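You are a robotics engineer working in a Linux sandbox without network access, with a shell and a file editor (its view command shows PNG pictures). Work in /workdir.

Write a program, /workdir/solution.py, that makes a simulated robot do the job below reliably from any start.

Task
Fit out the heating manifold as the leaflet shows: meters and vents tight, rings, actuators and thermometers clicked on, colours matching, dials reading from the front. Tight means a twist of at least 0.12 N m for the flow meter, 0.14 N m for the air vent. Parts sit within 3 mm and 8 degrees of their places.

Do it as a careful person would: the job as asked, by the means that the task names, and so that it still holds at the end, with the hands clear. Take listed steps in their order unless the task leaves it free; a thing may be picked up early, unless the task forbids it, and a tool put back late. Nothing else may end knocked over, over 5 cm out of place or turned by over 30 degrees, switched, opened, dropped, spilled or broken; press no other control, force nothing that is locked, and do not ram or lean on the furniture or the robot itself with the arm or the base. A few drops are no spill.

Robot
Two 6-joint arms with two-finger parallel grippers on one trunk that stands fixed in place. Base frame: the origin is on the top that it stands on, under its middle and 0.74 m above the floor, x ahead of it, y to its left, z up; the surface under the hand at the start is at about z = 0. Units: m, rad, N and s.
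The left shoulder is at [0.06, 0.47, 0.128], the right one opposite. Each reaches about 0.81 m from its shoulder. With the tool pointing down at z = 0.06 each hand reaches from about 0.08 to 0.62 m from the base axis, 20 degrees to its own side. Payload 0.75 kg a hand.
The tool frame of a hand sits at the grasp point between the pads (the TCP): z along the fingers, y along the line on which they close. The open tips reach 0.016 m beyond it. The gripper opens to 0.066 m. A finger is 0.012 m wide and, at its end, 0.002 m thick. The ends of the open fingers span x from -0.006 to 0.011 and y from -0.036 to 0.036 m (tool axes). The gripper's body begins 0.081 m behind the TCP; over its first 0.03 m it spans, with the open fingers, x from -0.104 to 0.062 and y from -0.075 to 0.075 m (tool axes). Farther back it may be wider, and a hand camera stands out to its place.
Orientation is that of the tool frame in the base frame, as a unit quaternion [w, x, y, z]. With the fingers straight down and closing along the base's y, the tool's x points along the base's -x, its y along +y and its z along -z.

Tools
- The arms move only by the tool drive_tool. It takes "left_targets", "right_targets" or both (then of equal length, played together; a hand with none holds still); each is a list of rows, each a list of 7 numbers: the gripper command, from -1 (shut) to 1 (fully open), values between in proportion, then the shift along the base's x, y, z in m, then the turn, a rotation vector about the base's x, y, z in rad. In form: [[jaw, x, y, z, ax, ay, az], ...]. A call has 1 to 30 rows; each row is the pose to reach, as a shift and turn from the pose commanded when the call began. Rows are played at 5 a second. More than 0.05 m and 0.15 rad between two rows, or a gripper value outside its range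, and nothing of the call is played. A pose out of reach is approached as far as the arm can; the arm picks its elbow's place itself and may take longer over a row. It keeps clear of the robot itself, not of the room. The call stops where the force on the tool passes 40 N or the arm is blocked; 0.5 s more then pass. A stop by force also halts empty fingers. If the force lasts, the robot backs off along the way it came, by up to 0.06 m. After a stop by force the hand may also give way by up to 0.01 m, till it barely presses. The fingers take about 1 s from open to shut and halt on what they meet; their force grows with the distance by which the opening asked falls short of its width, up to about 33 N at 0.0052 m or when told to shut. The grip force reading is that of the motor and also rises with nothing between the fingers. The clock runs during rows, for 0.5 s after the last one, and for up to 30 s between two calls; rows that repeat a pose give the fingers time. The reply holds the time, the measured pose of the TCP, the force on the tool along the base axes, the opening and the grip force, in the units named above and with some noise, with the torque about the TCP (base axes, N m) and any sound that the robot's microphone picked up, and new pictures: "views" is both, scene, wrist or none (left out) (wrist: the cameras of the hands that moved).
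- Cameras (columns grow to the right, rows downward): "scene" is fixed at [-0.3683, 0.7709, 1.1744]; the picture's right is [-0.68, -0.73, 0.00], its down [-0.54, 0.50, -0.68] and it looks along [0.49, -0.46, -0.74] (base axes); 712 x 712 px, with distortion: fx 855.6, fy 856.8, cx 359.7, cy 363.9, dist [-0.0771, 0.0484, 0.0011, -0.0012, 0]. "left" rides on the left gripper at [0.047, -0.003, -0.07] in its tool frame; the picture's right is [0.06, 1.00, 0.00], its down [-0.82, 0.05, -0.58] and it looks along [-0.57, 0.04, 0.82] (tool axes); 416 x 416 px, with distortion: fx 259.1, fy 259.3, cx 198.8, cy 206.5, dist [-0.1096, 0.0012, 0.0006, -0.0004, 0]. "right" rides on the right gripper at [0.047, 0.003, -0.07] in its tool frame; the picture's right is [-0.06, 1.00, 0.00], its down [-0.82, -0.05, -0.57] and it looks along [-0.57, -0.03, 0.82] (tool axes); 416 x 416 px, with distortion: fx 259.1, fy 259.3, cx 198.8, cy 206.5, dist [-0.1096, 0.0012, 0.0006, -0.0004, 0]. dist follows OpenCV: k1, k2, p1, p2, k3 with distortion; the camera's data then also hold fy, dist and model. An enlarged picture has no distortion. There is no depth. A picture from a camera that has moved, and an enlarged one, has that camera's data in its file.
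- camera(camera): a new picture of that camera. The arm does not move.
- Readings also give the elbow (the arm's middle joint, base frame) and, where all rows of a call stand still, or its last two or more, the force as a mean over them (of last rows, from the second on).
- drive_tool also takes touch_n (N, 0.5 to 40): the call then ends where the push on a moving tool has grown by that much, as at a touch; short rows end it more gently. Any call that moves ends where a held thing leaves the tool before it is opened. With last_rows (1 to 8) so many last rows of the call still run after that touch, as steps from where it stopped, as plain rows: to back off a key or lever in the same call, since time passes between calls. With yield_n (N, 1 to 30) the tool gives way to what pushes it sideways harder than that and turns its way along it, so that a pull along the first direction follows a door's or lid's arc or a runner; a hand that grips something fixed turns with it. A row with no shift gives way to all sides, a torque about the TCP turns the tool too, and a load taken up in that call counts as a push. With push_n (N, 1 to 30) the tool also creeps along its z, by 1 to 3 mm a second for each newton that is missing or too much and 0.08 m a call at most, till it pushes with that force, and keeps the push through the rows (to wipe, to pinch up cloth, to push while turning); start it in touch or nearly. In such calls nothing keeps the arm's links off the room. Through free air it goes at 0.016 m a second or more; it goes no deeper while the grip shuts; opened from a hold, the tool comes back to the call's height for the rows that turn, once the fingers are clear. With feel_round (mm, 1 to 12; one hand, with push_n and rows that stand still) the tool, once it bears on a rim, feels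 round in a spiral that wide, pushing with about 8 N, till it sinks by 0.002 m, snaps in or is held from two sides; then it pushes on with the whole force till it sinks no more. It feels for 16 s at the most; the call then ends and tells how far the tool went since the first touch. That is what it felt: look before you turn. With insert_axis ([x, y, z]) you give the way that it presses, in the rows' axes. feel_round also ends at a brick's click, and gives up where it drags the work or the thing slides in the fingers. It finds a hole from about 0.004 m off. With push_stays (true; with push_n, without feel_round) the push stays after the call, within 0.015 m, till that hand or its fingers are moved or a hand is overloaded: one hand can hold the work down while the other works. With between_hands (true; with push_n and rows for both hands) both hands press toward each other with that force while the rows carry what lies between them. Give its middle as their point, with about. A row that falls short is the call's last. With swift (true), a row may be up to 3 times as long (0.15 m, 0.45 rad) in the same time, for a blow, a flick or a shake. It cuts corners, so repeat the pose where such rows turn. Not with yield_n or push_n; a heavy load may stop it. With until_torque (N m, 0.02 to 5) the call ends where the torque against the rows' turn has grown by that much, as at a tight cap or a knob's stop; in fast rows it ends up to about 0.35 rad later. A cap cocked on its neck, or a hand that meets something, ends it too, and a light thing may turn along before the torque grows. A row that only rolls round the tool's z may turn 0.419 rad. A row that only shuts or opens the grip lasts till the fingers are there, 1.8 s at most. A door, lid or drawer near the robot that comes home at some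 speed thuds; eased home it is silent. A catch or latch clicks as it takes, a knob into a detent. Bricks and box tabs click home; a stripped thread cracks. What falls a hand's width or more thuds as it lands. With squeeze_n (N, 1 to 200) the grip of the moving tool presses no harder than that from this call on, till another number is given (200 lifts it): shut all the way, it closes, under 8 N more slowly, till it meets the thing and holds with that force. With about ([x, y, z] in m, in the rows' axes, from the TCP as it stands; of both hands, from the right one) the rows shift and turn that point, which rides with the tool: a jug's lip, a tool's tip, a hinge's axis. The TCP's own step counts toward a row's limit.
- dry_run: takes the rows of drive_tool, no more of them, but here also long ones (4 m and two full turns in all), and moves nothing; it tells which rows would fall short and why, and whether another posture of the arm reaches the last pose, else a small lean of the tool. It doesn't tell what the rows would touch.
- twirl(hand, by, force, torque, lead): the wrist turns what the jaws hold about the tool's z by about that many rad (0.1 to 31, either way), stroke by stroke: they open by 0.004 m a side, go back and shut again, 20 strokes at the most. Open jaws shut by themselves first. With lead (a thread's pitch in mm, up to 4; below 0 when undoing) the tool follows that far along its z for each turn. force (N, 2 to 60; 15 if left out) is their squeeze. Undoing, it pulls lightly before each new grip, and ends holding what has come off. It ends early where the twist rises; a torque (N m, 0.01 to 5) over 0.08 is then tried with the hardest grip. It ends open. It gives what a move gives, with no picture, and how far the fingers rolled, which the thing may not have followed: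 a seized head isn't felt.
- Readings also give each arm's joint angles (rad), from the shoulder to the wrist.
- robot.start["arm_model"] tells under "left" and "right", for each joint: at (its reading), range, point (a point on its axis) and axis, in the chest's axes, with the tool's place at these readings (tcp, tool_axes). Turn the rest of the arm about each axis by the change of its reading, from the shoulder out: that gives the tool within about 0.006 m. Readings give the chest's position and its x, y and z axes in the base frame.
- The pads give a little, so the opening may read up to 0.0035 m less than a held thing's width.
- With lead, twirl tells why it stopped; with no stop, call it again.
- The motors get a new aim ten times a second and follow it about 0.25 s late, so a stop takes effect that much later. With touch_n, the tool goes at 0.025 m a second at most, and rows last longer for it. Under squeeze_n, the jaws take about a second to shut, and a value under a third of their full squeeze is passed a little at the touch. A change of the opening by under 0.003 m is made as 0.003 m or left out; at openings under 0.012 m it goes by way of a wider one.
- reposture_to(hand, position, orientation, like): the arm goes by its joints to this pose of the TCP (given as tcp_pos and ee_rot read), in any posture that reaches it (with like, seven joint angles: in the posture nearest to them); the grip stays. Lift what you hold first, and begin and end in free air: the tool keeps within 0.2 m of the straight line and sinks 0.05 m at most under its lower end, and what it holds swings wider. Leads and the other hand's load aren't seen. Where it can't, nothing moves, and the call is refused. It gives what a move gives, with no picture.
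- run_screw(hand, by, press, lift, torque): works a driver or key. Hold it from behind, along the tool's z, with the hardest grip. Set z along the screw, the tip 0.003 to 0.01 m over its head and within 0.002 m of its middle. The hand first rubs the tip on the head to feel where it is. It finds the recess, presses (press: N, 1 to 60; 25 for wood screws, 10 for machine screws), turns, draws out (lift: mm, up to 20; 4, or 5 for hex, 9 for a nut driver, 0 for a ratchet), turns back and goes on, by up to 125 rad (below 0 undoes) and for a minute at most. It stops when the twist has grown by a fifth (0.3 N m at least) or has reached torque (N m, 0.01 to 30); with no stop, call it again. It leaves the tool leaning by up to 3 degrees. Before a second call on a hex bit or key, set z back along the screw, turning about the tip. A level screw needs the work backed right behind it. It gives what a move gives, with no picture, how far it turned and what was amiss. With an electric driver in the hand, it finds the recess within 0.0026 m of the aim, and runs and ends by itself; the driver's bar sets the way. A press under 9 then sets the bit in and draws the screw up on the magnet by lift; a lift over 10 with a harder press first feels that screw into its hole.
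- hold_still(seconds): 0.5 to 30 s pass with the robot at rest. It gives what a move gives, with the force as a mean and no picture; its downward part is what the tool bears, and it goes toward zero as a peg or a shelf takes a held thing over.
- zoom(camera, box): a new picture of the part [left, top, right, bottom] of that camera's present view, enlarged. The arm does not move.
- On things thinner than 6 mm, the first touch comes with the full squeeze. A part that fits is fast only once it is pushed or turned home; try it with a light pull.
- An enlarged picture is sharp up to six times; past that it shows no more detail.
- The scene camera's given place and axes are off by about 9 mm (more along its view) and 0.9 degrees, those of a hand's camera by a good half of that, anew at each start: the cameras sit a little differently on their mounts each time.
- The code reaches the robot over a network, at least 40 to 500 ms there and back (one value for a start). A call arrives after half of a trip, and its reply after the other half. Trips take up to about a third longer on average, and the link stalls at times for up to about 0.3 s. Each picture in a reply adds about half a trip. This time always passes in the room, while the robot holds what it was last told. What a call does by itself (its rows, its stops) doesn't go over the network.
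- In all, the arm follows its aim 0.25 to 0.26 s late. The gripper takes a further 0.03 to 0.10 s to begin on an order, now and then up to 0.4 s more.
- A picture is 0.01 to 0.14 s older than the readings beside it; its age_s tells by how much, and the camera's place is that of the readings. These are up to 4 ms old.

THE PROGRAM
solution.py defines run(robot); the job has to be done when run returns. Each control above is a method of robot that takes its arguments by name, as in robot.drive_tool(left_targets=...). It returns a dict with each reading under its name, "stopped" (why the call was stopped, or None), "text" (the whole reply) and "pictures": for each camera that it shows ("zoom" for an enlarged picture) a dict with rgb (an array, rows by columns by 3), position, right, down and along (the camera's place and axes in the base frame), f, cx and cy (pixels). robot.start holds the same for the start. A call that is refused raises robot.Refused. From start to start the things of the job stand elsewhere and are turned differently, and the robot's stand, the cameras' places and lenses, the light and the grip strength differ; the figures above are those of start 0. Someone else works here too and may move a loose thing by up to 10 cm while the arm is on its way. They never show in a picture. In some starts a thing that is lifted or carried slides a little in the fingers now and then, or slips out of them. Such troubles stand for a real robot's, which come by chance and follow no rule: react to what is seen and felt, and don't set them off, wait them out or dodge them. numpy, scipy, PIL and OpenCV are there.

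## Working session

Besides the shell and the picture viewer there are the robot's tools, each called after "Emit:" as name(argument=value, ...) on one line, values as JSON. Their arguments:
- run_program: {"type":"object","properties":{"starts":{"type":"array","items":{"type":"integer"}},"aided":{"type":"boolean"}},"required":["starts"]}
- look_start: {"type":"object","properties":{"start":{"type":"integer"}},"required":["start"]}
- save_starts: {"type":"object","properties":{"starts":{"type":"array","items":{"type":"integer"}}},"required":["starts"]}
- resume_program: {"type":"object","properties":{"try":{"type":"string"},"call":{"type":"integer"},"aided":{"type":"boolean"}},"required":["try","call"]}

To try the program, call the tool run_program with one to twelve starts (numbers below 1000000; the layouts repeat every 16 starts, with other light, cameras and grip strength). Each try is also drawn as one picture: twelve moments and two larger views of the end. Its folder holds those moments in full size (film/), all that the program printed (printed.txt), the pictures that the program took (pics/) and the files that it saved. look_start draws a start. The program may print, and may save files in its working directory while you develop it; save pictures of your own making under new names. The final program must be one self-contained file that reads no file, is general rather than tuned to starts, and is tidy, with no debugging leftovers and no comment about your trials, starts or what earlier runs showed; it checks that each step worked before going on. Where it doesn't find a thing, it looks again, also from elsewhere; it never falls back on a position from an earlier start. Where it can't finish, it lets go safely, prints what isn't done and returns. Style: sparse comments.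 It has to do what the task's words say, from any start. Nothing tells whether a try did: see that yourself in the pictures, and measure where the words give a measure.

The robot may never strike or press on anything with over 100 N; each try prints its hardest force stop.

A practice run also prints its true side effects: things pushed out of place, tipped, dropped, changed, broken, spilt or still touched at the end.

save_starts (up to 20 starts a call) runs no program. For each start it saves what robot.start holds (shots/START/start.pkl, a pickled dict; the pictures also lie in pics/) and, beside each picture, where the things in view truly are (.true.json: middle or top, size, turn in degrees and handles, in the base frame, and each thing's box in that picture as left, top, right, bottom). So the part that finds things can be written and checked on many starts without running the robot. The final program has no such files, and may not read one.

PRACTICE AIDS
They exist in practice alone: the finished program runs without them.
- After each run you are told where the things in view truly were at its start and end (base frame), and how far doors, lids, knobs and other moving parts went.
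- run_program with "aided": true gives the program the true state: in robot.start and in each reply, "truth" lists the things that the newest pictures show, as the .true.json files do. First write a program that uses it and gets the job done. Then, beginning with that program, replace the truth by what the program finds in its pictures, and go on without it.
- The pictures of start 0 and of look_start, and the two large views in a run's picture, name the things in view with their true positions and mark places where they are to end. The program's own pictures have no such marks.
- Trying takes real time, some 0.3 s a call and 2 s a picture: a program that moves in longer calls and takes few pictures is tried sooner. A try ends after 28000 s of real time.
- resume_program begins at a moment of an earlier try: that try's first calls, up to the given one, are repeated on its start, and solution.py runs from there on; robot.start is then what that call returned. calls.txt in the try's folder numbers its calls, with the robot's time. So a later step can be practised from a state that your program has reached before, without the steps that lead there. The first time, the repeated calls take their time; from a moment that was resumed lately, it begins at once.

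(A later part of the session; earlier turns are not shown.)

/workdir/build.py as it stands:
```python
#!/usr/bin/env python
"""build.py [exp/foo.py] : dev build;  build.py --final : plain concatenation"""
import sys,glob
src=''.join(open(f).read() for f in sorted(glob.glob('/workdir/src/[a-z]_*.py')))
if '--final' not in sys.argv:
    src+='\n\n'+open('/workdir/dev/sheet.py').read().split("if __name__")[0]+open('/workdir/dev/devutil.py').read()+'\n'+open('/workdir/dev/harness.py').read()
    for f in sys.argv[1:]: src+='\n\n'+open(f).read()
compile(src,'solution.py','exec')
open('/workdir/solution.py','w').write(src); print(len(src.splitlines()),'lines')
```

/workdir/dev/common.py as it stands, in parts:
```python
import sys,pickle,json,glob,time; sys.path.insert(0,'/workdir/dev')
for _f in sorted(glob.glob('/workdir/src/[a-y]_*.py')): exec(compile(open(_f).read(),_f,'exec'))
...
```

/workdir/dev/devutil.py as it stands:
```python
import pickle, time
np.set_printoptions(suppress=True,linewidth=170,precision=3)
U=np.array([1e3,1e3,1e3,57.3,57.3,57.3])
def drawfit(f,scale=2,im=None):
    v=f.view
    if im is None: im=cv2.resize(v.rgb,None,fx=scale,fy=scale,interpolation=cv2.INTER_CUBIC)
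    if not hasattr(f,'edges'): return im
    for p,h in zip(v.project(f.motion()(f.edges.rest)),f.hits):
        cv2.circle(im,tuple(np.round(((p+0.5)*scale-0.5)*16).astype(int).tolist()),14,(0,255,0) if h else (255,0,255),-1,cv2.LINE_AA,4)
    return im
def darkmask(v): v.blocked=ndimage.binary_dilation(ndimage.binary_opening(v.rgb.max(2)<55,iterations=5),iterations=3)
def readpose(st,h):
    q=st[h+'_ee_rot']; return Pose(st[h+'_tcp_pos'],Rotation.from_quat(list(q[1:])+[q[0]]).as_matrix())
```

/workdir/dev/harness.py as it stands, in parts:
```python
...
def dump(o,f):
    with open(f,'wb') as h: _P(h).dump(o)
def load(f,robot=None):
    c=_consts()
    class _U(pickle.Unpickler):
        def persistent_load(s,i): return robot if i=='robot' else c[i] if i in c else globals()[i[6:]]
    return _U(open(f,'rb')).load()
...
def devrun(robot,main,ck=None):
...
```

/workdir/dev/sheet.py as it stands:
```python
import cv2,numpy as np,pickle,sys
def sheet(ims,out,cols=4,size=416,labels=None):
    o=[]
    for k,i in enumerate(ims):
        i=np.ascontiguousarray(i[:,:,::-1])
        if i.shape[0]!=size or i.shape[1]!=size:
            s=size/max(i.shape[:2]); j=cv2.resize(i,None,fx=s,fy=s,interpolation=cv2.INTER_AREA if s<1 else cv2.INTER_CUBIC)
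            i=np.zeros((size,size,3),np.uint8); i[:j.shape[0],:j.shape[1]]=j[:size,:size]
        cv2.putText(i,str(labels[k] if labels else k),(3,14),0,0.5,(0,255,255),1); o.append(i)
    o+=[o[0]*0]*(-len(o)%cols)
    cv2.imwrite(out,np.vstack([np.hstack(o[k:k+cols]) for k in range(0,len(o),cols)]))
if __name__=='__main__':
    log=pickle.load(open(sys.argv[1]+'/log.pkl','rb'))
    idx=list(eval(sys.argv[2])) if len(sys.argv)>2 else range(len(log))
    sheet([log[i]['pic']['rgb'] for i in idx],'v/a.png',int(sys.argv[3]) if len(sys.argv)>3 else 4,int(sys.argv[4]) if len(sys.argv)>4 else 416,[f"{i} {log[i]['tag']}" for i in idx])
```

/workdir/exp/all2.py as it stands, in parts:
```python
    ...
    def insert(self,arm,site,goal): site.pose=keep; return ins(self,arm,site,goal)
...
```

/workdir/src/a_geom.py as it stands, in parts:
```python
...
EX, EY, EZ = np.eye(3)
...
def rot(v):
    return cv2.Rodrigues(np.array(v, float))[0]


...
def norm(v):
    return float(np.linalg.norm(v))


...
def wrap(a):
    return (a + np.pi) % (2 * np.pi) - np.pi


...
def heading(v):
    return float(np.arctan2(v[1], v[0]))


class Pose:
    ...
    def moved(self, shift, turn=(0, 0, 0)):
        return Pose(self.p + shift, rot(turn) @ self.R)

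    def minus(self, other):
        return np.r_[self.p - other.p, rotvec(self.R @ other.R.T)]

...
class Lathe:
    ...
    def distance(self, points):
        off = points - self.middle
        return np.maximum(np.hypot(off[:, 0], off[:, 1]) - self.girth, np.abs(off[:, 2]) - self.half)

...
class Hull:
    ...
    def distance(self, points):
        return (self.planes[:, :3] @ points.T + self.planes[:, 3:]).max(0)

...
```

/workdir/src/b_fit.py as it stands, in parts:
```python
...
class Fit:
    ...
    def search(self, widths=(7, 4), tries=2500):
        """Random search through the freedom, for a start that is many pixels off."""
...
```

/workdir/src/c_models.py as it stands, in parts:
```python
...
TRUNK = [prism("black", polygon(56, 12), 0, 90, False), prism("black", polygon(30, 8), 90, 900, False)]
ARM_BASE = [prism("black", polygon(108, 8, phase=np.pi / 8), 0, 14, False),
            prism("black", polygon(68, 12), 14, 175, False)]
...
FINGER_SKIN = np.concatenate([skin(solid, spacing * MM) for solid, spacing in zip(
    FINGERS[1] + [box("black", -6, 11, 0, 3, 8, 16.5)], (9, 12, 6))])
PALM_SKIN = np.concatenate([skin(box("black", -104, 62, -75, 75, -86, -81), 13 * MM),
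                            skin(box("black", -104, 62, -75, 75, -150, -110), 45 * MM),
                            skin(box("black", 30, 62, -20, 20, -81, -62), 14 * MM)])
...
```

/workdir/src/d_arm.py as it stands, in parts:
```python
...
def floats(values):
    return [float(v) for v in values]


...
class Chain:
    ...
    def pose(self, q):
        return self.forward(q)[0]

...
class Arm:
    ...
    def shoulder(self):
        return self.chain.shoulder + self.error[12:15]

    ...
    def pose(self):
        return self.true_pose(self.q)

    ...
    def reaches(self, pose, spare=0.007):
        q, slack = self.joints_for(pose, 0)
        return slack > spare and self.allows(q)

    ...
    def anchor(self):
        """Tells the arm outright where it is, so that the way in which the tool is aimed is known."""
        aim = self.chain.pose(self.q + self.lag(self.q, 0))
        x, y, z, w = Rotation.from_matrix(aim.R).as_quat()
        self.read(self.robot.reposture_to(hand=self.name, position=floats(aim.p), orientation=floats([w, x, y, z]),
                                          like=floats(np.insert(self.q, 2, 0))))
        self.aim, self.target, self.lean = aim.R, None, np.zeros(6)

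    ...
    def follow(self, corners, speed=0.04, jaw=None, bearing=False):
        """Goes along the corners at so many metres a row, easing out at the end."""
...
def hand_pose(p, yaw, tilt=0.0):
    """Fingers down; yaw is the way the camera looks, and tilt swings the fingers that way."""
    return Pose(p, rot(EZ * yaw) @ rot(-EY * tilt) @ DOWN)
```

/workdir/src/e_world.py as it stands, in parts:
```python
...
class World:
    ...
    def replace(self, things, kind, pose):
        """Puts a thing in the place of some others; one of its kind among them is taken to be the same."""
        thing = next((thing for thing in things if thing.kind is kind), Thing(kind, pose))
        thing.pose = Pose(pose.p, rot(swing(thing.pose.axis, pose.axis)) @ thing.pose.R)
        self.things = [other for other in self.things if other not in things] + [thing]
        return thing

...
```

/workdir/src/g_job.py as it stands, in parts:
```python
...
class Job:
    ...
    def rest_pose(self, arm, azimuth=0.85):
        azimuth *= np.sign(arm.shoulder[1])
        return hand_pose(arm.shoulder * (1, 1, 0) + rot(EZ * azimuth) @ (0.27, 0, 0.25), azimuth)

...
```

```bash
cd /workdir; cat > exp/p1.py <<'EOF'
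def probe(job):
    out=[]; rng=np.random.default_rng(int(job.arms[0].reading.p[0]*1e5))
    for arm in job.arms:
        arm.anchor()
        azimuth = heading(arm.pose.p - arm.shoulder) * np.sign(arm.shoulder[1])
        arm.follow([job.rest_pose(arm, azimuth), job.rest_pose(arm)], jaw=0.04)
    for arm in job.arms:
        n=0
        while n<220:
            if n<160:
                r,az=rng.uniform(0.11,0.25),rng.uniform(-1.7,1.7)
                p=arm.shoulder*(1,1,0)+rot(EZ*az)@(r,0,0.02)
            else:
                r,a=rng.uniform(0.07,0.2),rng.uniform(-0.2,1.7)*np.sign(arm.shoulder[1])
                p=rot(EZ*a)@(r,0,0.02); az=heading(p-arm.shoulder)
            tool=hand_pose(p,az+rng.uniform(-2.7,2.7),rng.choice([0,0,0,0.2,-0.2,0.45,-0.45,0.7,-0.7]))
            if not arm.reaches(tool): continue
            n+=1
            zs=np.arange(0.16,-0.001,-0.02)
            mid=hand_pose(arm.shoulder*(1,1,0)+rot(EZ*az)@(0.3,0,0.2),az)
            rows=[[arm.jaw]+floats(Pose(t.p,t.R).minus(Pose(arm.reading.p,arm.aim))) for t in [mid]+[tool.moved(EZ*z) for z in zs]]
            try: rep=job.robot.dry_run(**{arm.name+'_targets':rows})
            except job.robot.Refused as e: rep={'text':'REFUSED '+str(e)}
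            out.append((arm.name,tool.p,tool.R,{k:v for k,v in rep.items() if k!='pictures'}))
    pickle.dump(out,open('probe.pkl','wb'))
def run(robot): devrun(robot,probe)
EOF
python build.py exp/p1.py
```

```text
2206 lines
```

Emit:
run_program(starts=[0])

```text
start 0: the program ran to its end; ended at 166 s after 444 calls; force stops 0; side effects: none; picture: runs/028_start0/film.png
truly, at the start (base frame, m): lock collar middle [0.21, 0.491, 0.006], turned 7.0 degrees; lock collar middle [0.506, 0.5, 0.006], turned 38.0 degrees; lock collar middle [0.073, 0.188, 0.006], turned 140.0 degrees; lock collar middle [0.163, 0.338, 0.006], turned -123.0 degrees; flow meter middle [0.337, 0.561, 0.05], turned -77.0 degrees; valve adapter ring middle [0.129, -0.108, 0.006], turned -89.0 degrees; yellow actuator middle [0.168, -0.322, 0.021], turned -29.0 degrees; flow meter middle [0.349, 0.509, 0.05], turned -77.0 degrees; valve adapter ring middle [0.177, -0.246, 0.006], turned -111.0 degrees; green actuator middle [0.405, -0.174, 0.026], turned -85.0 degrees; flow meter middle [0.36, 0.457, 0.05], turned -77.0 degrees; valve adapter ring middle [0.328, -0.179, 0.006], turned -124.0 degrees; orange actuator middle [0.446, -0.318, 0.026], turned -118.0 degrees; flow meter middle [0.372, 0.406, 0.05], turned -77.0 degrees; valve adapter ring middle [0.25, -0.255, 0.006], turned -63.0 degrees; purple actuator middle [0.47, -0.181, 0.026], turned -75.0 degrees
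truly, at the end (base frame, m): lock collar middle [0.21, 0.491, 0.006], turned 7.0 degrees; lock collar middle [0.506, 0.5, 0.006], turned 38.0 degrees; lock collar middle [0.073, 0.188, 0.006], turned 140.0 degrees; lock collar middle [0.163, 0.338, 0.006], turned -123.0 degrees; flow meter middle [0.337, 0.561, 0.05], turned -77.0 degrees; valve adapter ring middle [0.129, -0.108, 0.006], turned -89.0 degrees; yellow actuator middle [0.168, -0.322, 0.021], turned -29.0 degrees; flow meter middle [0.349, 0.509, 0.05], turned -77.0 degrees; valve adapter ring middle [0.177, -0.246, 0.006], turned -111.0 degrees; green actuator middle [0.405, -0.174, 0.026], turned -85.0 degrees; flow meter middle [0.36, 0.457, 0.05], turned -77.0 degrees; valve adapter ring middle [0.328, -0.179, 0.006], turned -124.0 degrees; orange actuator middle [0.446, -0.318, 0.026], turned -118.0 degrees; flow meter middle [0.372, 0.406, 0.05], turned -77.0 degrees; valve adapter ring middle [0.25, -0.255, 0.006], turned -63.0 degrees; purple actuator middle [0.47, -0.181, 0.026], turned -75.0 degrees
calls 444 pics 0 sim 9s real 131s cpu 2s mishaps 0
```

```bash
cd /workdir; python - <<'EOF'
import pickle,collections,re
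o=pickle.load(open('runs/028_start0/probe.pkl','rb'))
print(len(o), o[0][3].keys())
c=collections.Counter(re.sub(r'[-\d.]+','#',x[3]['text'])[:330] for x in o)
for k,v in c.most_common(8): print(v,k,'\n')
for x in o:
    if 'itself' in x[3]['text'] or 'own' in x[3]['text']: print(x[1],x[3]); break
EOF
```

```text
440 dict_keys(['stopped', 'text', 'every row is in reach'])
217 every row is in reach 

37 left hand would fall short: row #, #, #, #, #, #, #, #, # (row #: joint # at its end (# is at the shoulder); short by # m and # rad; another posture of the arm reaches the last pose) 

31 right hand would fall short: row #, #, #, #, #, #, #, #, # (row #: joint # at its end (# is at the shoulder); short by # m and # rad; another posture of the arm reaches the last pose) 

26 left hand would fall short: row #, #, #, # (row #: the arm would meet the robot's body; short by # m and # rad; no clear posture reaches the last pose from here) 

16 right hand would fall short: row #, #, #, # (row #: the arm would meet the robot's body; short by # m and # rad; no clear posture reaches the last pose from here) 

13 right hand would fall short: row #, # (row #: the arm would meet the robot's body; short by # m and # rad; no clear posture reaches the last pose from here; it does with the tool turned by [#, #, #] rad about the base axes) 

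11 left hand would fall short: row #, #, #, #, #, #, #, #, # (row #: joint # at its end (# is at the shoulder); short by # m and # rad; no clear posture reaches the last pose from here; it does with the tool turned by [#, #, #] rad about the base axes) 

11 right hand would fall short: row #, #, #, #, #, #, #, #, # (row #: joint # at its end (# is at the shoulder); short by # m and # rad; no clear posture reaches the last pose from here; it does with the tool turned by [#, #, #] rad about the base axes) 
```

```bash
cd /workdir; cat dev/common.py; cat > dev/p1.py <<'EOF'
import sys; sys.path.insert(0,'/workdir/dev')
from common import *
import pickle,re
o=pickle.load(open('runs/028_start0/probe.pkl','rb'))
zs=np.arange(0.16,-0.001,-0.02)
res=[]
for name,p,R,rep in o:
    t=rep['text']
    if 'joint' in t: continue
    s=1 if name=='left' else -1
    bad=[int(x) for x in re.search(r'row ([\d, ]+)\(',t)[1].replace(',',' ').split()] if 'short' in t else []
    for k,z in enumerate(zs):
        tool=Pose(p,R).moved(EZ*z)
        f=FINGER_SKIN+EY*0.02; f=tool(np.r_[f,f*(1,-1,1)]); palm=tool(PALM_SKIN)
        def d(pts): return [min(sol.distance(pts-c).min() for sol in S) for S,c in ((ARM_BASE,np.array([0.06,0.47*s,0])),(TRUNK,np.zeros(3)))]
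        res.append((k+2 in bad,tool.p[0]-0.06,tool.p[1]*s-0.47,tool.p[2],*d(f),*d(palm),np.degrees(np.arccos(-R[2,2])),np.degrees(wrap(tool.yaw-np.pi-heading(tool.p-[0.06,0.47*s,0])))))
        if k+2 in bad: print(np.round(res[-1][1:8],3),np.round(res[-1][8:]),round(np.hypot(*res[-1][1:3]),3),re.search(r'short by [\d.]+',t)[0],t[t.find(':',35):][:45]); break
pickle.dump(res,open('/tmp/res.pkl','wb'))
EOF
python dev/p1.py | sort -k1,1 | head -120
```

```text
import sys,pickle,json,glob,time; sys.path.insert(0,'/workdir/dev')
for _f in sorted(glob.glob('/workdir/src/[a-y]_*.py')): exec(compile(open(_f).read(),_f,'exec'))
from sheet import sheet
exec(open('/workdir/dev/devutil.py').read())
def loadpic(base):
    p=json.load(open(base+'.json')); p['rgb']=cv2.imread(base+'.png')[:,:,::-1].copy(); return p
exec(open('/workdir/dev/harness.py').read())
def loadcalls(run):
    st,calls=pickle.load(open(f'/workdir/runs/{run}/calls.pkl','rb')); return unpack(st),calls
[ 0.     0.129  0.08   0.002  0.462 -0.019  0.424] [ 26. 109.] 0.129 short by 0.015 : the arm would meet the robot's body; short 
[ 0.002 -0.414  0.06   0.26   0.004  0.203 -0.023] [  11. -125.] 0.414 short by 0.015 : the arm would meet the robot's body; short 
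[ 0.005 -0.434  0.04   0.277 -0.013  0.249 -0.02 ] [11. 72.] 0.434 short by 0.019 : the arm would meet the robot's body; short 
[ 0.006 -0.397  0.06   0.242  0.02   0.204 -0.022] [  0. -34.] 0.397 short by 0.023 : the arm would meet the robot's body; short 
[ 0.007 -0.149  0.04   0.022  0.223 -0.018  0.16 ] [ 11. -28.] 0.149 short by 0.005 : the arm would meet the robot's body; short 
[ 0.008  0.145  0.04   0.019  0.484 -0.027  0.422] [26. -5.] 0.146 short by 0.022 : the arm would meet the robot's body; short 
[ 0.008 -0.12   0.08  -0.005  0.247 -0.014  0.225] [  0. -73.] 0.12 short by 0.021 : the arm would meet the robot's body; short 
[ 0.009 -0.415  0.18   0.267 -0.018  0.253 -0.024] [ 40. 104.] 0.415 short by 0.005 : the arm would meet the robot's body; short 
[ 0.01   0.15   0.06   0.009  0.482 -0.037  0.422] [26. 27.] 0.151 short by 0.009 : the arm would meet the robot's body; short 
[ 0.01  -0.394  0.1    0.229  0.003  0.196 -0.016] [40. 79.] 0.394 short by 0.019 : the arm would meet the robot's body; short 
[ 0.012  0.134  0.08   0.013  0.489 -0.007  0.462] [ 0. 88.] 0.135 short by 0.01 : the arm would meet the robot's body; short 
[ 0.014  0.129  0.06   0.029  0.497 -0.002  0.461] [  0. -10.] 0.13 short by 0.009 : the arm would meet the robot's body; short 
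[ 0.016 -0.136  0.06   0.01   0.261 -0.034  0.202] [26. -6.] 0.137 short by 0.008 : the arm would meet the robot's body; short 
[ 0.016 -0.484  0.06   0.315 -0.001  0.276 -0.023] [11. 60.] 0.484 short by 0.005 : the arm would meet the robot's body; short 
[ 0.017 -0.446  0.04   0.297 -0.014  0.26  -0.024] [  0. -24.] 0.446 short by 0.008 : the arm would meet the robot's body; short 
[ 0.018  0.11   0.08  -0.016  0.465 -0.014  0.429] [ 0. 54.] 0.111 short by 0.022 : the arm would meet the robot's body; short 
[ 0.018 -0.476  0.18   0.304 -0.018  0.263 -0.026] [ 40. -72.] 0.476 short by 0.006 : the arm would meet the robot's body; short 
[ 0.018 -0.477  0.04   0.322 -0.02   0.249 -0.024] [   0. -143.] 0.477 short by 0.017 : the arm would meet the robot's body; short 
[ 0.022 -0.481  0.04   0.336 -0.014  0.3   -0.021] [  0. -19.] 0.481 short by 0.021 : the arm would meet the robot's body; short 
[ 0.024 -0.111  0.08   0.028  0.234  0.016  0.143] [ 26. -11.] 0.114 short by 0.016 : the arm would meet the robot's body; short 
[ 0.025 -0.107  0.1   -0.027  0.265 -0.029  0.24 ] [26. 57.] 0.11 short by 0.011 : the arm would meet the robot's body; short 
[ 0.029 -0.149  0.04   0.022  0.225 -0.005  0.204] [  0. -64.] 0.151 short by 0.006 : the arm would meet the robot's body; short 
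[ 0.03   0.171  0.04   0.043  0.518 -0.015  0.454] [26.  7.] 0.173 short by 0.005 : the arm would meet the robot's body; short 
[ 0.037 -0.15   0.06   0.01   0.256 -0.018  0.196] [26. 53.] 0.155 short by 0.004 : the arm would meet the robot's body; short 
[ 0.041  0.119  0.08   0.011  0.489 -0.014  0.452] [  0. -30.] 0.126 short by 0.006 : the arm would meet the robot's body; short 
[ 0.046  0.122  0.08  -0.006  0.468 -0.026  0.432] [ 40. -62.] 0.131 short by 0.014 : the arm would meet the robot's body; short 
[ 0.046  0.127  0.06   0.014  0.495 -0.007  0.472] [ 0. 97.] 0.135 short by 0.014 : the arm would meet the robot's body; short 
[ 0.048  0.117  0.08   0.004  0.478 -0.014  0.436] [ 11. -97.] 0.126 short by 0.01 : the arm would meet the robot's body; short 
[ 0.05   0.194  0.02   0.022  0.525 -0.023  0.454] [40. 34.] 0.2 short by 0.005 : the arm would meet the robot's body; short 
[ 0.053 -0.11   0.1   -0.018  0.272 -0.029  0.232] [26. 28.] 0.122 short by 0.004 : the arm would meet the robot's body; short 
[ 0.054  0.098  0.08  -0.012  0.462 -0.014  0.429] [  0. -74.] 0.112 short by 0.021 : the arm would meet the robot's body; short 
[ 0.054  0.128  0.06   0.011  0.491 -0.024  0.457] [  0. -50.] 0.139 short by 0.013 : the arm would meet the robot's body; short 
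[ 0.055  0.108  0.08  -0.013  0.464 -0.026  0.389] [  11. -120.] 0.121 short by 0.013 : the arm would meet the robot's body; short 
[ 0.058 -0.096  0.08  -0.011  0.275 -0.014  0.241] [  0. -75.] 0.113 short by 0.02 : the arm would meet the robot's body; short 
[ 0.06   0.167  0.08   0.022  0.503 -0.057  0.403] [ 40. 152.] 0.177 short by 0.005 : the arm would meet the robot's body; short 
[ 0.061 -0.096  0.08  -0.004  0.298 -0.014  0.264] [  0. 143.] 0.114 short by 0.016 : the arm would meet the robot's body; short 
[ 0.062 -0.127  0.04   0.013  0.219 -0.001  0.153] [40. 94.] 0.142 short by 0.022 : the arm would meet the robot's body; short 
[ 0.064  0.112  0.08   0.007  0.483 -0.011  0.453] [  0. -82.] 0.129 short by 0.019 : the arm would meet the robot's body; short 
[ 0.069  0.104  0.08  -0.002  0.479 -0.023  0.457] [ 26. -71.] 0.125 short by 0.021 : the arm would meet the robot's body; short 
[ 0.07   0.112  0.08  -0.001  0.461 -0.019  0.406] [26. 66.] 0.132 short by 0.012 : the arm would meet the robot's body; short 
[ 0.076  0.13   0.06   0.013  0.493 -0.026  0.437] [ 11. 130.] 0.15 short by 0.006 : the arm would meet the robot's body; short 
[ 0.076  0.147  0.04   0.019  0.5   -0.038  0.401] [  26. -141.] 0.165 short by 0.007 : the arm would meet the robot's body; short 
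[ 0.077  0.115  0.04   0.007  0.488 -0.034  0.439] [ 11. -34.] 0.138 short by 0.021 : the arm would meet the robot's body; short 
[ 0.078 -0.109  0.08   0.005  0.268 -0.014  0.235] [ 0. 68.] 0.134 short by 0.016 : the arm would meet the robot's body; short 
[ 0.079  0.105  0.08   0.01   0.468 -0.019  0.42 ] [ 11. -20.] 0.132 short by 0.011 : the arm would meet the robot's body; short 
[ 0.085  0.076  0.08  -0.009  0.45  -0.014  0.414] [ 0. 81.] 0.114 short by 0.019 : the arm would meet the robot's body; short 
[ 0.085  0.079  0.08  -0.01   0.454 -0.014  0.414] [  0. -73.] 0.116 short by 0.018 : the arm would meet the robot's body; short 
[ 0.085 -0.109  0.06   0.029  0.271  0.002  0.244] [  0. -20.] 0.139 short by 0.013 : the arm would meet the robot's body; short 
[ 0.086  0.075  0.08  -0.01   0.45  -0.014  0.405] [  0. -76.] 0.115 short by 0.018 : the arm would meet the robot's body; short 
[ 0.092 -0.061  0.1   -0.029  0.346 -0.029  0.289] [ 26. -34.] 0.11 short by 0.019 : the arm would meet the robot's body; short 
[ 0.094 -0.117  0.04   0.021  0.274  0.013  0.249] [ 26. -56.] 0.15 short by 0.019 : the arm would meet the robot's body; short 
[ 0.095 -0.083  0.08   0.039  0.291  0.028  0.27 ] [26.  9.] 0.126 short by 0.014 : the arm would meet the robot's body; short 
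[ 0.096 -0.084  0.06   0.029  0.297 -0.002  0.249] [ 0. -6.] 0.127 short by 0.018 : the arm would meet the robot's body; short 
[ 0.097 -0.081  0.08   0.039  0.278  0.051  0.245] [40.  9.] 0.126 short by 0.013 : the arm would meet the robot's body; short 
[ 0.098 -0.063  0.08   0.03   0.312  0.     0.275] [ 11. -10.] 0.117 short by 0.016 : the arm would meet the robot's body; short 
[ 0.098 -0.114  0.04   0.02   0.281 -0.027  0.24 ] [26. -9.] 0.15 short by 0.017 : the arm would meet the robot's body; short 
[ 0.101  0.183  0.02   0.029  0.53  -0.015  0.466] [40. 34.] 0.209 short by 0.005 : the arm would meet the robot's body; short 
[ 0.105  0.086  0.08   0.001  0.474 -0.028  0.426] [ 11. -43.] 0.136 short by 0.014 : the arm would meet the robot's body; short 
[ 0.105 -0.106  0.04   0.018  0.299 -0.02   0.229] [11. 31.] 0.15 short by 0.015 : the arm would meet the robot's body; short 
[ 0.107  0.103  0.04   0.027  0.514 -0.031  0.443] [  11. -136.] 0.149 short by 0.004 : the arm would meet the robot's body; short 
[ 0.108  0.02   0.08  -0.016  0.419 -0.014  0.384] [ 0. 50.] 0.11 short by 0.018 : the arm would meet the robot's body; short 
[ 0.108 -0.081  0.08   0.007  0.325 -0.014  0.248] [ 0. 57.] 0.135 short by 0.016 : the arm would meet the robot's body; short 
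[ 0.11  -0.015  0.08  -0.01   0.37  -0.014  0.333] [ 0. 41.] 0.111 short by 0.019 : the arm would meet the robot's body; short 
[ 0.111 -0.044  0.08  -0.003  0.331 -0.017  0.272] [26. 84.] 0.119 short by 0.018 : the arm would meet the robot's body; short 
[ 0.112  0.095  0.06   0.012  0.481 -0.016  0.459] [ 11. 122.] 0.147 short by 0.022 : the arm would meet the robot's body; short 
[ 0.115 -0.001  0.08   0.026  0.397  0.015  0.372] [26. 22.] 0.115 short by 0.018 : the arm would meet the robot's body; short 
[ 0.118 -0.037  0.08  -0.005  0.386 -0.024  0.393] [  40. -110.] 0.124 short by 0.014 : the arm would meet the robot's body; short 
[ 0.118 -0.04   0.08   0.023  0.327  0.005  0.253] [26. 45.] 0.125 short by 0.015 : the arm would meet the robot's body; short 
[ 0.12  -0.034  0.08  -0.003  0.359 -0.014  0.321] [  0. -58.] 0.124 short by 0.017 : the arm would meet the robot's body; short 
[ 0.122  0.005  0.08  -0.007  0.391 -0.014  0.328] [  0. -56.] 0.122 short by 0.019 : the arm would meet the robot's body; short 
[ 0.123  0.056  0.08   0.01   0.438 -0.01   0.35 ] [ 11. 104.] 0.135 short by 0.018 : the arm would meet the robot's body; short 
[ 0.124 -0.098  0.02   0.029  0.296 -0.034  0.259] [  0. 148.] 0.158 short by 0.008 : the arm would meet the robot's body; short 
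[ 0.125  0.006  0.08   0.023  0.391 -0.     0.366] [11. 29.] 0.125 short by 0.014 : the arm would meet the robot's body; short 
[ 0.129  0.059  0.08   0.02   0.441 -0.001  0.354] [ 11. 100.] 0.142 short by 0.013 : the arm would meet the robot's body; short 
[ 0.133 -0.041  0.08   0.03   0.33   0.008  0.268] [  26. -125.] 0.139 short by 0.013 : the arm would meet the robot's body; short 
[ 0.135 -0.026  0.08   0.014  0.365 -0.004  0.276] [ 11. -75.] 0.138 short by 0.006 : the arm would meet the robot's body; short 
[ 0.139  0.036  0.08   0.014  0.417 -0.006  0.316] [ 26. 108.] 0.143 short by 0.006 : the arm would meet the robot's body; short 
[ 0.145  0.111  0.02   0.029  0.497 -0.025  0.436] [26. 35.] 0.182 short by 0.005 : the arm would meet the robot's body; short 
[ 0.149 -0.11   0.06   0.028  0.32  -0.02   0.317] [  40. -139.] 0.185 short by 0.017 : the arm would meet the robot's body; short 
[ 0.152  0.026  0.04   0.026  0.465 -0.005  0.419] [  26. -119.] 0.154 short by 0.008 : the arm would meet the robot's body; short 
[ 0.16   0.01   0.04   0.023  0.409 -0.03   0.379] [  11. -136.] 0.16 short by 0.004 : the arm would meet the robot's body; short 
[ 0.162  0.074  0.06   0.029  0.44  -0.04   0.367] [40. 21.] 0.178 short by 0.004 : the arm would meet the robot's body; short 
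[ 0.171  0.04   0.04   0.031  0.433 -0.002  0.338] [ 26. 127.] 0.176 short by 0.009 : the arm would meet the robot's body; short 
[-0.003  0.119  0.08  -0.008  0.468 -0.014  0.432] [  0. -67.] 0.119 short by 0.023 : the arm would meet the robot's body; short 
[-0.008 -0.313  0.12   0.19   0.053  0.202  0.002] [40. 11.] 0.314 short by 0.021 : the arm would meet the robot's body; short 
[-0.01   0.133  0.08   0.005  0.486 -0.014  0.449] [  0. -52.] 0.133 short by 0.015 : the arm would meet the robot's body; short 
[-0.013  0.137  0.08   0.044  0.508  0.056  0.5  ] [40. 28.] 0.137 short by 0.013 : the arm would meet the robot's body; short 
[-0.014  0.113  0.08   0.022  0.472 -0.004  0.441] [11. 17.] 0.114 short by 0.023 : the arm would meet the robot's body; short 
[-0.016 -0.372  0.02   0.22  -0.023  0.183 -0.024] [ 26. 110.] 0.373 short by 0.02 : the arm would meet the robot's body; short 
[-0.017 -0.157  0.04   0.029  0.205  0.014  0.182] [ 0. 80.] 0.158 short by 0.012 : the arm would meet the robot's body; short 
[-0.023 -0.391  0.04   0.251 -0.017  0.233 -0.017] [40. 58.] 0.392 short by 0.004 : the arm would meet the robot's body; short 
[-0.03  -0.399  0.1    0.245 -0.009  0.213 -0.025] [11. 56.] 0.4 short by 0.013 : the arm would meet the robot's body; short 
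[-0.038 -0.393  0.14   0.26  -0.022  0.237 -0.02 ] [26. 37.] 0.395 short by 0.016 : the arm would meet the robot's body; short 
[-0.05  -0.385  0.08   0.231 -0.001  0.21  -0.019] [ 0. 98.] 0.389 short by 0.011 : the arm would meet the robot's body; short 
[-0.055 -0.389  0.04   0.236 -0.019  0.178 -0.022] [  11. -135.] 0.393 short by 0.016 : the arm would meet the robot's body; short 
[-0.059 -0.385  0.18   0.242  0.004  0.239 -0.026] [ 11. -19.] 0.389 short by 0.042 : the arm would meet the robot's body; short 
[-0.069 -0.341  0.1    0.205  0.052  0.175 -0.006] [ 0. -7.] 0.348 short by 0.009 : the arm would meet the robot's body; short 
[0.02  0.116 0.1   0.005 0.486 0.008 0.453] [  40. -103.] 0.118 short by 0.004 : the arm would meet the robot's body; short 
[0.047 0.112 0.08  0.011 0.492 0.002 0.456] [ 40. 106.] 0.122 short by 0.02 : the arm would meet the robot's body; short 
[0.065 0.093 0.08  0.017 0.498 0.003 0.438] [ 26. 136.] 0.114 short by 0.021 : the arm would meet the robot's body; short 
[0.082 0.1   0.08  0.041 0.492 0.031 0.467] [ 26. -19.] 0.13 short by 0.016 : the arm would meet the robot's body; short 
[0.088 0.117 0.06  0.026 0.489 0.004 0.456] [ 0. 84.] 0.147 short by 0.015 : the arm would meet the robot's body; short 
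[0.091 0.124 0.04  0.026 0.497 0.012 0.465] [  0. -88.] 0.154 short by 0.018 : the arm would meet the robot's body; short 
[0.098 0.085 0.08  0.04  0.477 0.03  0.452] [ 26. -16.] 0.13 short by 0.016 : the arm would meet the robot's body; short 
[0.104 0.085 0.08  0.025 0.503 0.001 0.475] [ 11. -34.] 0.134 short by 0.016 : the arm would meet the robot's body; short 
[0.113 0.079 0.02  0.022 0.467 0.009 0.43 ] [0. 9.] 0.138 short by 0.021 : the arm would meet the robot's body; short 
[0.114 0.066 0.08  0.048 0.464 0.034 0.438] [26. -5.] 0.132 short by 0.014 : the arm would meet the robot's body; short 
[0.131 0.004 0.08  0.042 0.397 0.013 0.366] [ 11. -13.] 0.131 short by 0.011 : the arm would meet the robot's body; short 
[0.133 0.098 0.04  0.032 0.484 0.013 0.439] [ 0. 71.] 0.165 short by 0.008 : the arm would meet the robot's body; short 
[0.136 0.04  0.06  0.03  0.435 0.059 0.414] [40. 32.] 0.142 short by 0.012 : the arm would meet the robot's body; short 
[0.138 0.064 0.06  0.025 0.465 0.001 0.429] [ 0. 70.] 0.152 short by 0.016 : the arm would meet the robot's body; short 
[0.148 0.046 0.04  0.022 0.417 0.011 0.359] [  26. -101.] 0.155 short by 0.015 : the arm would meet the robot's body; short 
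[0.156 0.048 0.02  0.022 0.433 0.02  0.385] [11. 96.] 0.164 short by 0.019 : the arm would meet the robot's body; short 
[0.158 0.007 0.02  0.025 0.402 0.001 0.374] [  0. -38.] 0.158 short by 0.013 : the arm would meet the robot's body; short 
[0.163 0.017 0.02  0.026 0.413 0.004 0.377] [  0. 116.] 0.164 short by 0.015 : the arm would meet the robot's body; short 
[0.168 0.096 0.02  0.021 0.465 0.028 0.391] [40. 66.] 0.194 short by 0.017 : the arm would meet the robot's body; short 
[0.177 0.09  0.02  0.029 0.497 0.001 0.476] [ 40. 125.] 0.198 short by 0.016 : the arm would meet the robot's body; short 
[0.195 0.047 0.02  0.039 0.463 0.034 0.437] [ 26. 119.] 0.201 short by 0.004 : the arm would meet the robot's body; short 
```

```bash
cd /workdir; cat > dev/p2.py <<'EOF'
import sys; sys.path.insert(0,'/workdir/dev')
from common import *
import pickle,re
from scipy.optimize import minimize
o=pickle.load(open('runs/028_start0/probe.pkl','rb'))
zs=np.arange(0.16,-0.001,-0.02)
P=[];Rs=[];Y=[]
for name,p,R,rep in o:
    t=rep['text']
    if 'joint' in t: continue
    s=1 if name=='left' else -1
    if norm((p-[0.06,0.47*s,0])[:2])>0.26: continue
    bad=[int(x) for x in re.search(r'row ([\d, ]+)\(',t)[1].replace(',',' ').split()] if 'short' in t else []
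    for k,z in enumerate(zs):
        P.append(p+EZ*z-[0.06,0.47*s,0]); Rs.append(R); Y.append(k+2 in bad)
        if Y[-1]: break
P,Rs,Y=map(np.array,(P,Rs,Y)); print(len(Y),Y.sum())
def clear(x,n):
    ds=[]
    for k in range(n):
        c=P+Rs@np.array([x[1+3*k],0,x[2+3*k]])
        ds.append(np.hypot(np.hypot(c[:,0],c[:,1]),np.maximum(c[:,2]-x[0],0))-x[3+3*k])
    return np.min(ds,0)
for n in (1,2,3):
    best=None
    for seed in range(12):
        rng=np.random.default_rng(seed)
        x0=np.r_[0.08,np.ravel([[rng.uniform(-.05,.03),rng.uniform(-.14,0),0.15] for k in range(n)])]
        f=lambda x: np.logaddexp(0,np.where(Y,1,-1)*clear(x,n)/0.002).sum()
        r=minimize(f,x0,method='Powell'); r=minimize(f,r.x,method='Nelder-Mead',options=dict(maxfev=3000))
        if best is None or r.fun<best.fun: best=r
    d=clear(best.x,n); print(n,round(best.fun,1),best.x.round(3),'worst bad',np.sort(d[Y])[-4:].round(3),'worst ok',np.sort(d[~Y])[:4].round(3))
EOF
export OMP_NUM_THREADS=1 OPENBLAS_NUM_THREADS=1; python dev/p2.py
```

```text
2123 99
1 254.0 [ 0.012 -0.004 -0.041  0.172] worst bad [0.018 0.018 0.023 0.024] worst ok [-0.015 -0.014 -0.012 -0.011]
2 168.2 [ 0.005 -0.012 -0.107  0.196 -0.003 -0.017  0.162] worst bad [0.01  0.011 0.012 0.014] worst ok [-0.014 -0.011 -0.009 -0.007]
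3 167.7 [ 0.004 -0.003 -0.017  0.163 -0.013 -0.108  0.196  0.03  -0.11   0.161] worst bad [0.01  0.011 0.012 0.013] worst ok [-0.015 -0.011 -0.009 -0.007]
```

```bash
cd /workdir; grep -nE "PRINT|STOPPED|REFUSED" runs/027_start9/log.txt runs/027_start14/log.txt | cut -c1-220; cat dev/lg
```

```text
runs/027_start9/log.txt:401:[965 1440s] PRINT Trying again after: the fingers did not close on the lock collar
runs/027_start9/log.txt:410:[980 1458s] PRINT Trying again after: the fingers did not close on the lock collar
runs/027_start9/log.txt:419:[995 1477s] PRINT Trying again after: the fingers did not close on the lock collar
runs/027_start14/log.txt:503:[1051 1497s] PRINT Trying again after: the yellow actuator is not where it was seen
runs/027_start14/log.txt:514:[1060 1512s] PRINT Trying again after: the yellow actuator is not where it was seen
runs/027_start14/log.txt:525:[1069 1528s] PRINT Trying again after: the yellow actuator is not where it was seen
runs/027_start14/log.txt:536:[1078 1544s] PRINT Trying again after: the yellow actuator is not where it was seen
runs/027_start14/log.txt:547:[1087 1559s] PRINT Trying again after: the yellow actuator is not where it was seen
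runs/027_start14/log.txt:558:[1096 1574s] PRINT Trying again after: the yellow actuator is not where it was seen
runs/027_start14/log.txt:571:[1114 1603s] PRINT Trying again after: the fingers did not close on the yellow actuator
runs/027_start14/log.txt:573:[1115 1605s] STOPPED: stopped in row 2 (right hand): the held thing left the tool; the commanded pose is now the measured one
#!/bin/bash
# lg run a b : log lines of calls a..b
awk -v a=$2 -v b=$3 '{n=substr($1,2)+0} n>=a&&n<=b' /workdir/runs/$1/log.txt | grep -v -E "${4:-settle|sight}" | cut -c1-${5:-165}
```

```bash
cd /workdir; dev/lg 027_start9 950 1030 sight; echo; dev/lg 027_start14 1040 1150 sight
```

```text
[950 1419s]    bear 0 miss [ 0.1 -0.  -1.1] F [ 6.2 -9.4  1.1] origin z 84.1
[954 1422s]    site True 84.0 92/0.89 TRUE[-1.3  3.8  0.9] tilt 0 z 0.09
[954 1422s] -- fasten
[954 1422s] done lock collar for green
[954 1422s] ===== lock collar for yellow real 1442
[954 1422s] -- fetch
[954 1422s] choose lock collar@[208.2 444.4  -0.7] tilt 0 L [210.6 443.8  18.8] yaw 345 tilt 0 q [ 0.09 -0.42  2.77 -0.06  0.81 -0.19]
[960 1434s]    settle 9.7 of 2.0 in 3
[964 1438s]    settle 11.9 of 1.1 in 3
[965 1440s]    shut 0.0
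[965 1440s] PRINT Trying again after: the fingers did not close on the lock collar
[965 1440s] MISHAP w 0.0 L [210.5 445.1  42.3] yaw 344 tilt 0 q [ 0.08 -0.51  2.72 -0.05  0.95 -0.21]
[966 1441s]    bear 0 miss [0.4 0.1 0.2] F [ 3.3  0.  -0.7] 
[968 1444s] -- fetch
[968 1444s] choose lock collar@[209.6 446.2  -0.5] tilt 0 L [212.  445.6  19. ] yaw 345 tilt 0 q [ 0.08 -0.42  2.76 -0.06  0.81 -0.2 ]
[975 1453s]    settle 8.6 of 2.0 in 3
[979 1457s]    settle 11.0 of 1.1 in 3
[980 1458s]    shut 0.0
[980 1458s] PRINT Trying again after: the fingers did not close on the lock collar
[980 1458s] MISHAP w 0.0 L [211.2 444.8  41.1] yaw 345 tilt 1 q [ 0.09 -0.5   2.72 -0.06  0.95 -0.18]
[981 1460s]    bear 0 miss [ 0.3 -0.1  0.1] F [ 2.3 -0.6 -1.2] 
[983 1463s] -- fetch
[983 1463s] choose lock collar@[209.5 446.1  -0.2] tilt 0 L [211.9 445.4  19.3] yaw 345 tilt 0 q [ 0.08 -0.42  2.76 -0.06  0.81 -0.2 ]
[990 1471s]    settle 9.0 of 2.0 in 3
[994 1476s]    settle 11.5 of 1.1 in 3
[995 1477s]    shut 0.0
[995 1477s] PRINT Trying again after: the fingers did not close on the lock collar
[995 1477s] MISHAP w 0.0 L [211.  445.9  42.2] yaw 346 tilt 0 q [ 0.08 -0.5   2.72 -0.06  0.95 -0.19]
[996 1478s]    bear 0 miss [0.3 0.1 0.3] F [ 2.3 -2.2 -2. ] 
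[998 1481s] -- fetch
[998 1481s] choose lock collar@[209.4 445.9  -0. ] tilt 0 L [211.9 445.9  19.5] yaw 0 tilt 0 q [ 0.08 -0.42  2.76 -0.06  0.81  0.06]
[1002 1487s]    settle 0.9 of 2.0 in 0
[1006 1492s]    settle 1.7 of 1.1 in 3
[1007 1494s]    shut 23.8
[1008 1495s] -- deliver
[1011 1500s]    hold ['184/0.75', '192/0.78'] change [ 0.1  0.  -0.   0.  -0.  -0. ] slant -0.1 w 23.8 TRUE[-1.5  3.5  2.6] tilt 0 z 0.147
[1011 1500s]    insert [363.7  30.3  84. ] L [363.6  25.9 104.4] yaw 270 tilt 0 q [ 0.98  0.63  1.06 -0.06  1.47 -0.61]
[1014 1505s]    settle 0.6 of 0.9 in 2
[1016 1508s]    bear 3 miss [ 0.8 -1.2  4.7] F [-1.5  4.   1.7] origin z 119.6
[1017 1510s]    bear 0 miss [ 0.1 -0.2 -0.4] F [ 0.   0.  -0.9] origin z 119.2
[1020 1513s]    settle 0.3 of 0.9 in 1
[1022 1516s]    bear 3 miss [0.1 0.1 0.7] F [-1.1  2.4  1.8] origin z 115.7
[1024 1520s]    bear 4 miss [-0.1 -0.   1.1] F [0.6 0.1 2.6] origin z 85.0
[1025 1521s]    bear 0 miss [ 0.2  0.1 -1.1] F [ 6.3 -9.5 -0.3] origin z 83.9
[1029 1524s]    site True 83.0 82/0.92 TRUE[-1.4  4.   2.1] tilt 0 z 0.09
[1029 1524s] -- fasten
[1029 1524s] done lock collar for yellow
[1029 1524s] ===== adapter ring for yellow real 1527
[1029 1524s] -- fetch
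[1029 1524s] choose adapter ring@[ 312.7 -271.4   -0.9] tilt 0 R [ 316.7 -273.7   18.6] yaw 330 tilt 11 q [0.61 0.19 2.1  0.21 0.95 1.05]

[1041 1481s]    bear 4 miss [-0.2  0.  -1.3] F [-0.4  0.1  1. ] origin z 62.7
[1042 1483s]    bear 12 miss [0.1 0.2 1.7] F [ 2.9  4.1 17.2] origin z 62.4
[1043 1484s] HEARD snap
[1043 1484s]    bear 22 miss [-0.1  0.4  0.8] F [ 0.7  1.7 23.4] origin z 61.2
[1044 1486s]    bear 0 miss [ 0.1 -0.   0.2] F [ 3.8  3.7 -0.4] origin z 61.4
[1048 1489s]    site True 62.7 132/0.99 TRUE[-3.6  2.6  1.4] tilt 0 z 0.068
[1048 1489s] -- fasten
[1048 1489s] done adapter ring for purple
[1048 1489s] ===== yellow actuator on its valve real 1577
[1048 1489s] -- fetch
[1048 1489s] choose yellow actuator@[ 124.8 -346.9   21.2] tilt 90 R [ 158.  -371.8   29.3] yaw 143 tilt 50 q [ 0.12  0.1   2.53  0.57  1.26 -2.79]
[1051 1497s]    lose yellow actuator@[ 124.8 -346.9   21.2] tilt 90
[1051 1497s] PRINT Trying again after: the yellow actuator is not where it was seen
[1051 1497s] MISHAP w 65.8 R [ 159.  -371.8   75.4] yaw 143 tilt 49 q [ 0.13 -0.08  2.5   0.54  1.42 -2.67]
[1052 1499s]    bear 0 miss [-0.1 -0.4  0.1] F [-1.4  0.1  1.2] 
[1054 1502s] -- fetch
[1054 1502s] search [('yellow actuator', 1)]
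[1057 1506s]    found yellow actuator@[ 125.3 -347.7   21. ] tilt 90 view 1057 range 0.25
[1057 1506s] searched, missing []
[1057 1506s] choose yellow actuator@[ 125.3 -347.7   21. ] tilt 90 R [ 158.8 -372.2   29.1] yaw 144 tilt 50 q [ 0.13  0.1   2.53  0.56  1.26 -2.8 ]
[1060 1512s]    lose yellow actuator@[ 125.3 -347.7   21. ] tilt 90
[1060 1512s] PRINT Trying again after: the yellow actuator is not where it was seen
[1060 1512s] MISHAP w 65.8 R [ 159.9 -373.    74.7] yaw 144 tilt 49 q [ 0.13 -0.07  2.49  0.54  1.42 -2.68]
[1061 1514s]    bear 0 miss [-0.   0.1  0.1] F [-1.  -1.1  2.5] 
[1063 1518s] -- fetch
[1063 1518s] search [('yellow actuator', 1)]
[1066 1521s]    found yellow actuator@[ 125.4 -347.7   21.2] tilt 90 view 1066 range 0.25
[1066 1521s] searched, missing []
[1066 1521s] choose yellow actuator@[ 125.4 -347.7   21.2] tilt 90 R [ 159.  -372.1   29.2] yaw 144 tilt 50 q [ 0.13  0.11  2.52  0.56  1.26 -2.8 ]
[1069 1528s]    lose yellow actuator@[ 125.4 -347.7   21.2] tilt 90
[1069 1528s] PRINT Trying again after: the yellow actuator is not where it was seen
[1069 1528s] MISHAP w 65.8 R [ 160.4 -372.9   73.4] yaw 144 tilt 49 q [ 0.13 -0.06  2.49  0.53  1.42 -2.68]
[1070 1530s]    bear 0 miss [-0.1 -0.2 -0. ] F [ 0.1 -0.3 -0.2] 
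[1072 1533s] -- fetch
[1072 1533s] search [('yellow actuator', 1)]
[1075 1537s]    found yellow actuator@[ 125.4 -347.7   21.1] tilt 90 view 1075 range 0.25
[1075 1537s] searched, missing []
[1075 1537s] choose yellow actuator@[ 125.4 -347.7   21.1] tilt 90 R [ 159.  -372.2   29.1] yaw 144 tilt 50 q [ 0.13  0.1   2.53  0.56  1.26 -2.8 ]
[1078 1544s]    lose yellow actuator@[ 125.4 -347.7   21.1] tilt 90
[1078 1544s] PRINT Trying again after: the yellow actuator is not where it was seen
[1078 1544s] MISHAP w 65.8 R [ 160.1 -372.9   74.4] yaw 144 tilt 49 q [ 0.13 -0.07  2.49  0.54  1.42 -2.69]
[1079 1546s]    bear 0 miss [ 0.1 -0.   0.1] F [ 0.6  0.7 -0.2] 
[1081 1549s] -- fetch
[1081 1549s] search [('yellow actuator', 1)]
[1084 1552s]    found yellow actuator@[ 125.1 -347.8   21. ] tilt 90 view 1084 range 0.25
[1084 1552s] searched, missing []
[1084 1552s] choose yellow actuator@[ 125.1 -347.8   21. ] tilt 90 R [ 158.7 -372.3   29.1] yaw 144 tilt 50 q [ 0.13  0.1   2.53  0.56  1.26 -2.8 ]
[1087 1559s]    lose yellow actuator@[ 125.1 -347.8   21. ] tilt 90
[1087 1559s] PRINT Trying again after: the yellow actuator is not where it was seen
[1087 1559s] MISHAP w 65.8 R [ 160.2 -373.9   75.7] yaw 144 tilt 49 q [ 0.12 -0.07  2.49  0.53  1.43 -2.69]
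[1088 1561s]    bear 0 miss [ 0.  -0.3  0.2] F [ 1.3  0.3 -0.6] 
[1090 1564s] -- fetch
[1090 1564s] search [('yellow actuator', 1)]
[1093 1567s]    found yellow actuator@[ 125.2 -347.6   21. ] tilt 90 view 1093 range 0.25
[1093 1567s] searched, missing []
[1093 1567s] choose yellow actuator@[ 125.2 -347.6   21. ] tilt 90 R [ 158.6 -372.3   29.1] yaw 144 tilt 50 q [ 0.12  0.1   2.53  0.57  1.26 -2.8 ]
[1096 1574s]    lose yellow actuator@[ 125.2 -347.6   21. ] tilt 90
[1096 1574s] PRINT Trying again after: the yellow actuator is not where it was seen
[1096 1574s] MISHAP w 65.8 R [ 160.  -372.9   75.7] yaw 144 tilt 49 q [ 0.13 -0.07  2.49  0.54  1.43 -2.68]
[1097 1576s]    bear 0 miss [-0.2 -0.5  0.2] F [ 4.7 -0.3 -1. ] 
[1099 1579s] -- fetch
[1099 1579s] search [('yellow actuator', 1)]
[1102 1582s]    found yellow actuator@[ 125.3 -347.5   21. ] tilt 90 view 1102 range 0.25
[1102 1582s] searched, missing []
[1102 1582s] choose yellow actuator@[ 125.3 -347.5   21. ] tilt 90 R [ 160.  -373.    27.8] yaw 324 tilt 26 q [ 0.35 -0.2   2.63  0.43  1.01  0.67]
[1109 1598s]    settle 9.3 of 2.0 in 3
[1113 1602s]    settle 11.0 of 1.1 in 3
[1114 1603s]    shut 30.4
[1114 1603s] PRINT Trying again after: the fingers did not close on the yellow actuator
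[1114 1603s] MISHAP w 30.4 R [ 161.6 -371.2   50.5] yaw 324 tilt 26 q [ 0.35 -0.27  2.59  0.41  1.11  0.72]
[1115 1605s] STOPPED: stopped in row 2 (right hand): the held thing left the tool; the commanded pose is now the measured one
[1115 1605s]    bear 0 miss [3.9 6.9 7.6] F [-1.6 -0.9  4.5] 
[1117 1608s] -- fetch
[1117 1608s] choose yellow actuator@[ 124.9 -347.5   21.3] tilt 90 R [ 159.6 -373.    28.2] yaw 324 tilt 26 q [ 0.35 -0.21  2.63  0.43  1.01  0.67]
[1120 1612s] -- fetch
[1120 1612s] choose yellow actuator@[ 132.4 -335.5   21.2] tilt 90 R [ 167.6 -360.2   28. ] yaw 325 tilt 26 q [ 0.4  -0.16  2.59  0.44  1.    0.69]
[1123 1619s]    settle 1.2 of 2.0 in 0
[1124 1620s]    settle 0.3 of 1.1 in 0
[1125 1622s]    shut 40.6
[1126 1623s] -- deliver
[1129 1629s]    hold ['269/0.84', '273/0.85'] change [-1.   0.1  0.5 -0.   0.  -0. ] slant -64.4 w 40.4 TRUE[-3.8  0.5  1. ] tilt 1 z 0.041
[1129 1629s]    set down [ 100. -120.    0.] R [  93.9 -123.7   42.3] yaw 30 tilt 64 q [ 1.96  0.32  2.34 -1.48  1.09  2.59]
[1130 1631s]    settle 0.7 of 1.5 in 0
[1132 1634s]    bear 2 miss [-0.3  0.   0.3] F [ 0.7 -0.6  0.9] origin z 0.3
[1133 1635s]    bear 0 miss [0.1 0.2 0.4] F [ 0.8 -1.2  1.2] origin z 0.8
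[1136 1638s] -- fetch
[1136 1638s] choose yellow actuator@[ 100.  -119.8    0. ] tilt 0 L [  98.2 -121.6   44.5] yaw 225 tilt 0 q [ 1.46  0.91  0.74  0.05  1.51 -0.88]
[1142 1655s]    settle 1.0 of 2.0 in 0
[1145 1658s]    settle 0.7 of 1.1 in 2
[1146 1660s]    shut 40.7
[1147 1661s] -- deliver
[1150 1666s]    hold ['315/0.96', '329/0.97'] change [ 0.1 -0.2  0.1  0.   0.   0. ] slant -0.0 w 40.7 TRUE[ 1.2  0.2 -6.1] tilt 1 z 0.114
[1150 1666s]    insert [264.1  25.7  66. ] L [264.8  25.2 111.2] yaw 300 tilt 0 q [1.08 0.42 1.37 0.06 1.36 0.04]
```

```bash
cd /workdir; cat > dev/p3.py <<'EOF'
import sys; sys.path.insert(0,'/workdir/dev')
from common import *
import pickle,re
o=pickle.load(open('runs/028_start0/probe.pkl','rb'))
img=np.full((900,1300,3),255,np.uint8)
for name,p,R,rep in o:
    t=rep['text']
    if 'joint' in t: continue
    s=1 if name=='left' else -1
    d=p-[0.06,0.47*s,0]
    if norm(d[:2])>0.26: continue
    bad=[int(x) for x in re.search(r'row ([\d, ]+)\(',t)[1].replace(',',' ').split()] if 'short' in t else []
    col=(0,0,220) if bad else (0,150,0)
    c=np.array([650-d[1]*2400,800-d[0]*2400])
    cv2.circle(img,tuple(c.astype(int)),5,col,-1)
    b=-R[:,2]*0.03; cv2.line(img,tuple(c.astype(int)),tuple((c+[-b[1]*2400,-b[0]*2400]).astype(int)),col,3)
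    b=R[:,0]*0.008; cv2.line(img,tuple(c.astype(int)),tuple((c+[-b[1]*2400,-b[0]*2400]).astype(int)),(0,0,0),1)
for r in (0.108,0.15,0.175,0.2): cv2.circle(img,(650,800),int(r*2400),(180,180,180),1)
cv2.imwrite('v/a.png',img)
EOF
python dev/p3.py
```

```text
(no output)
```

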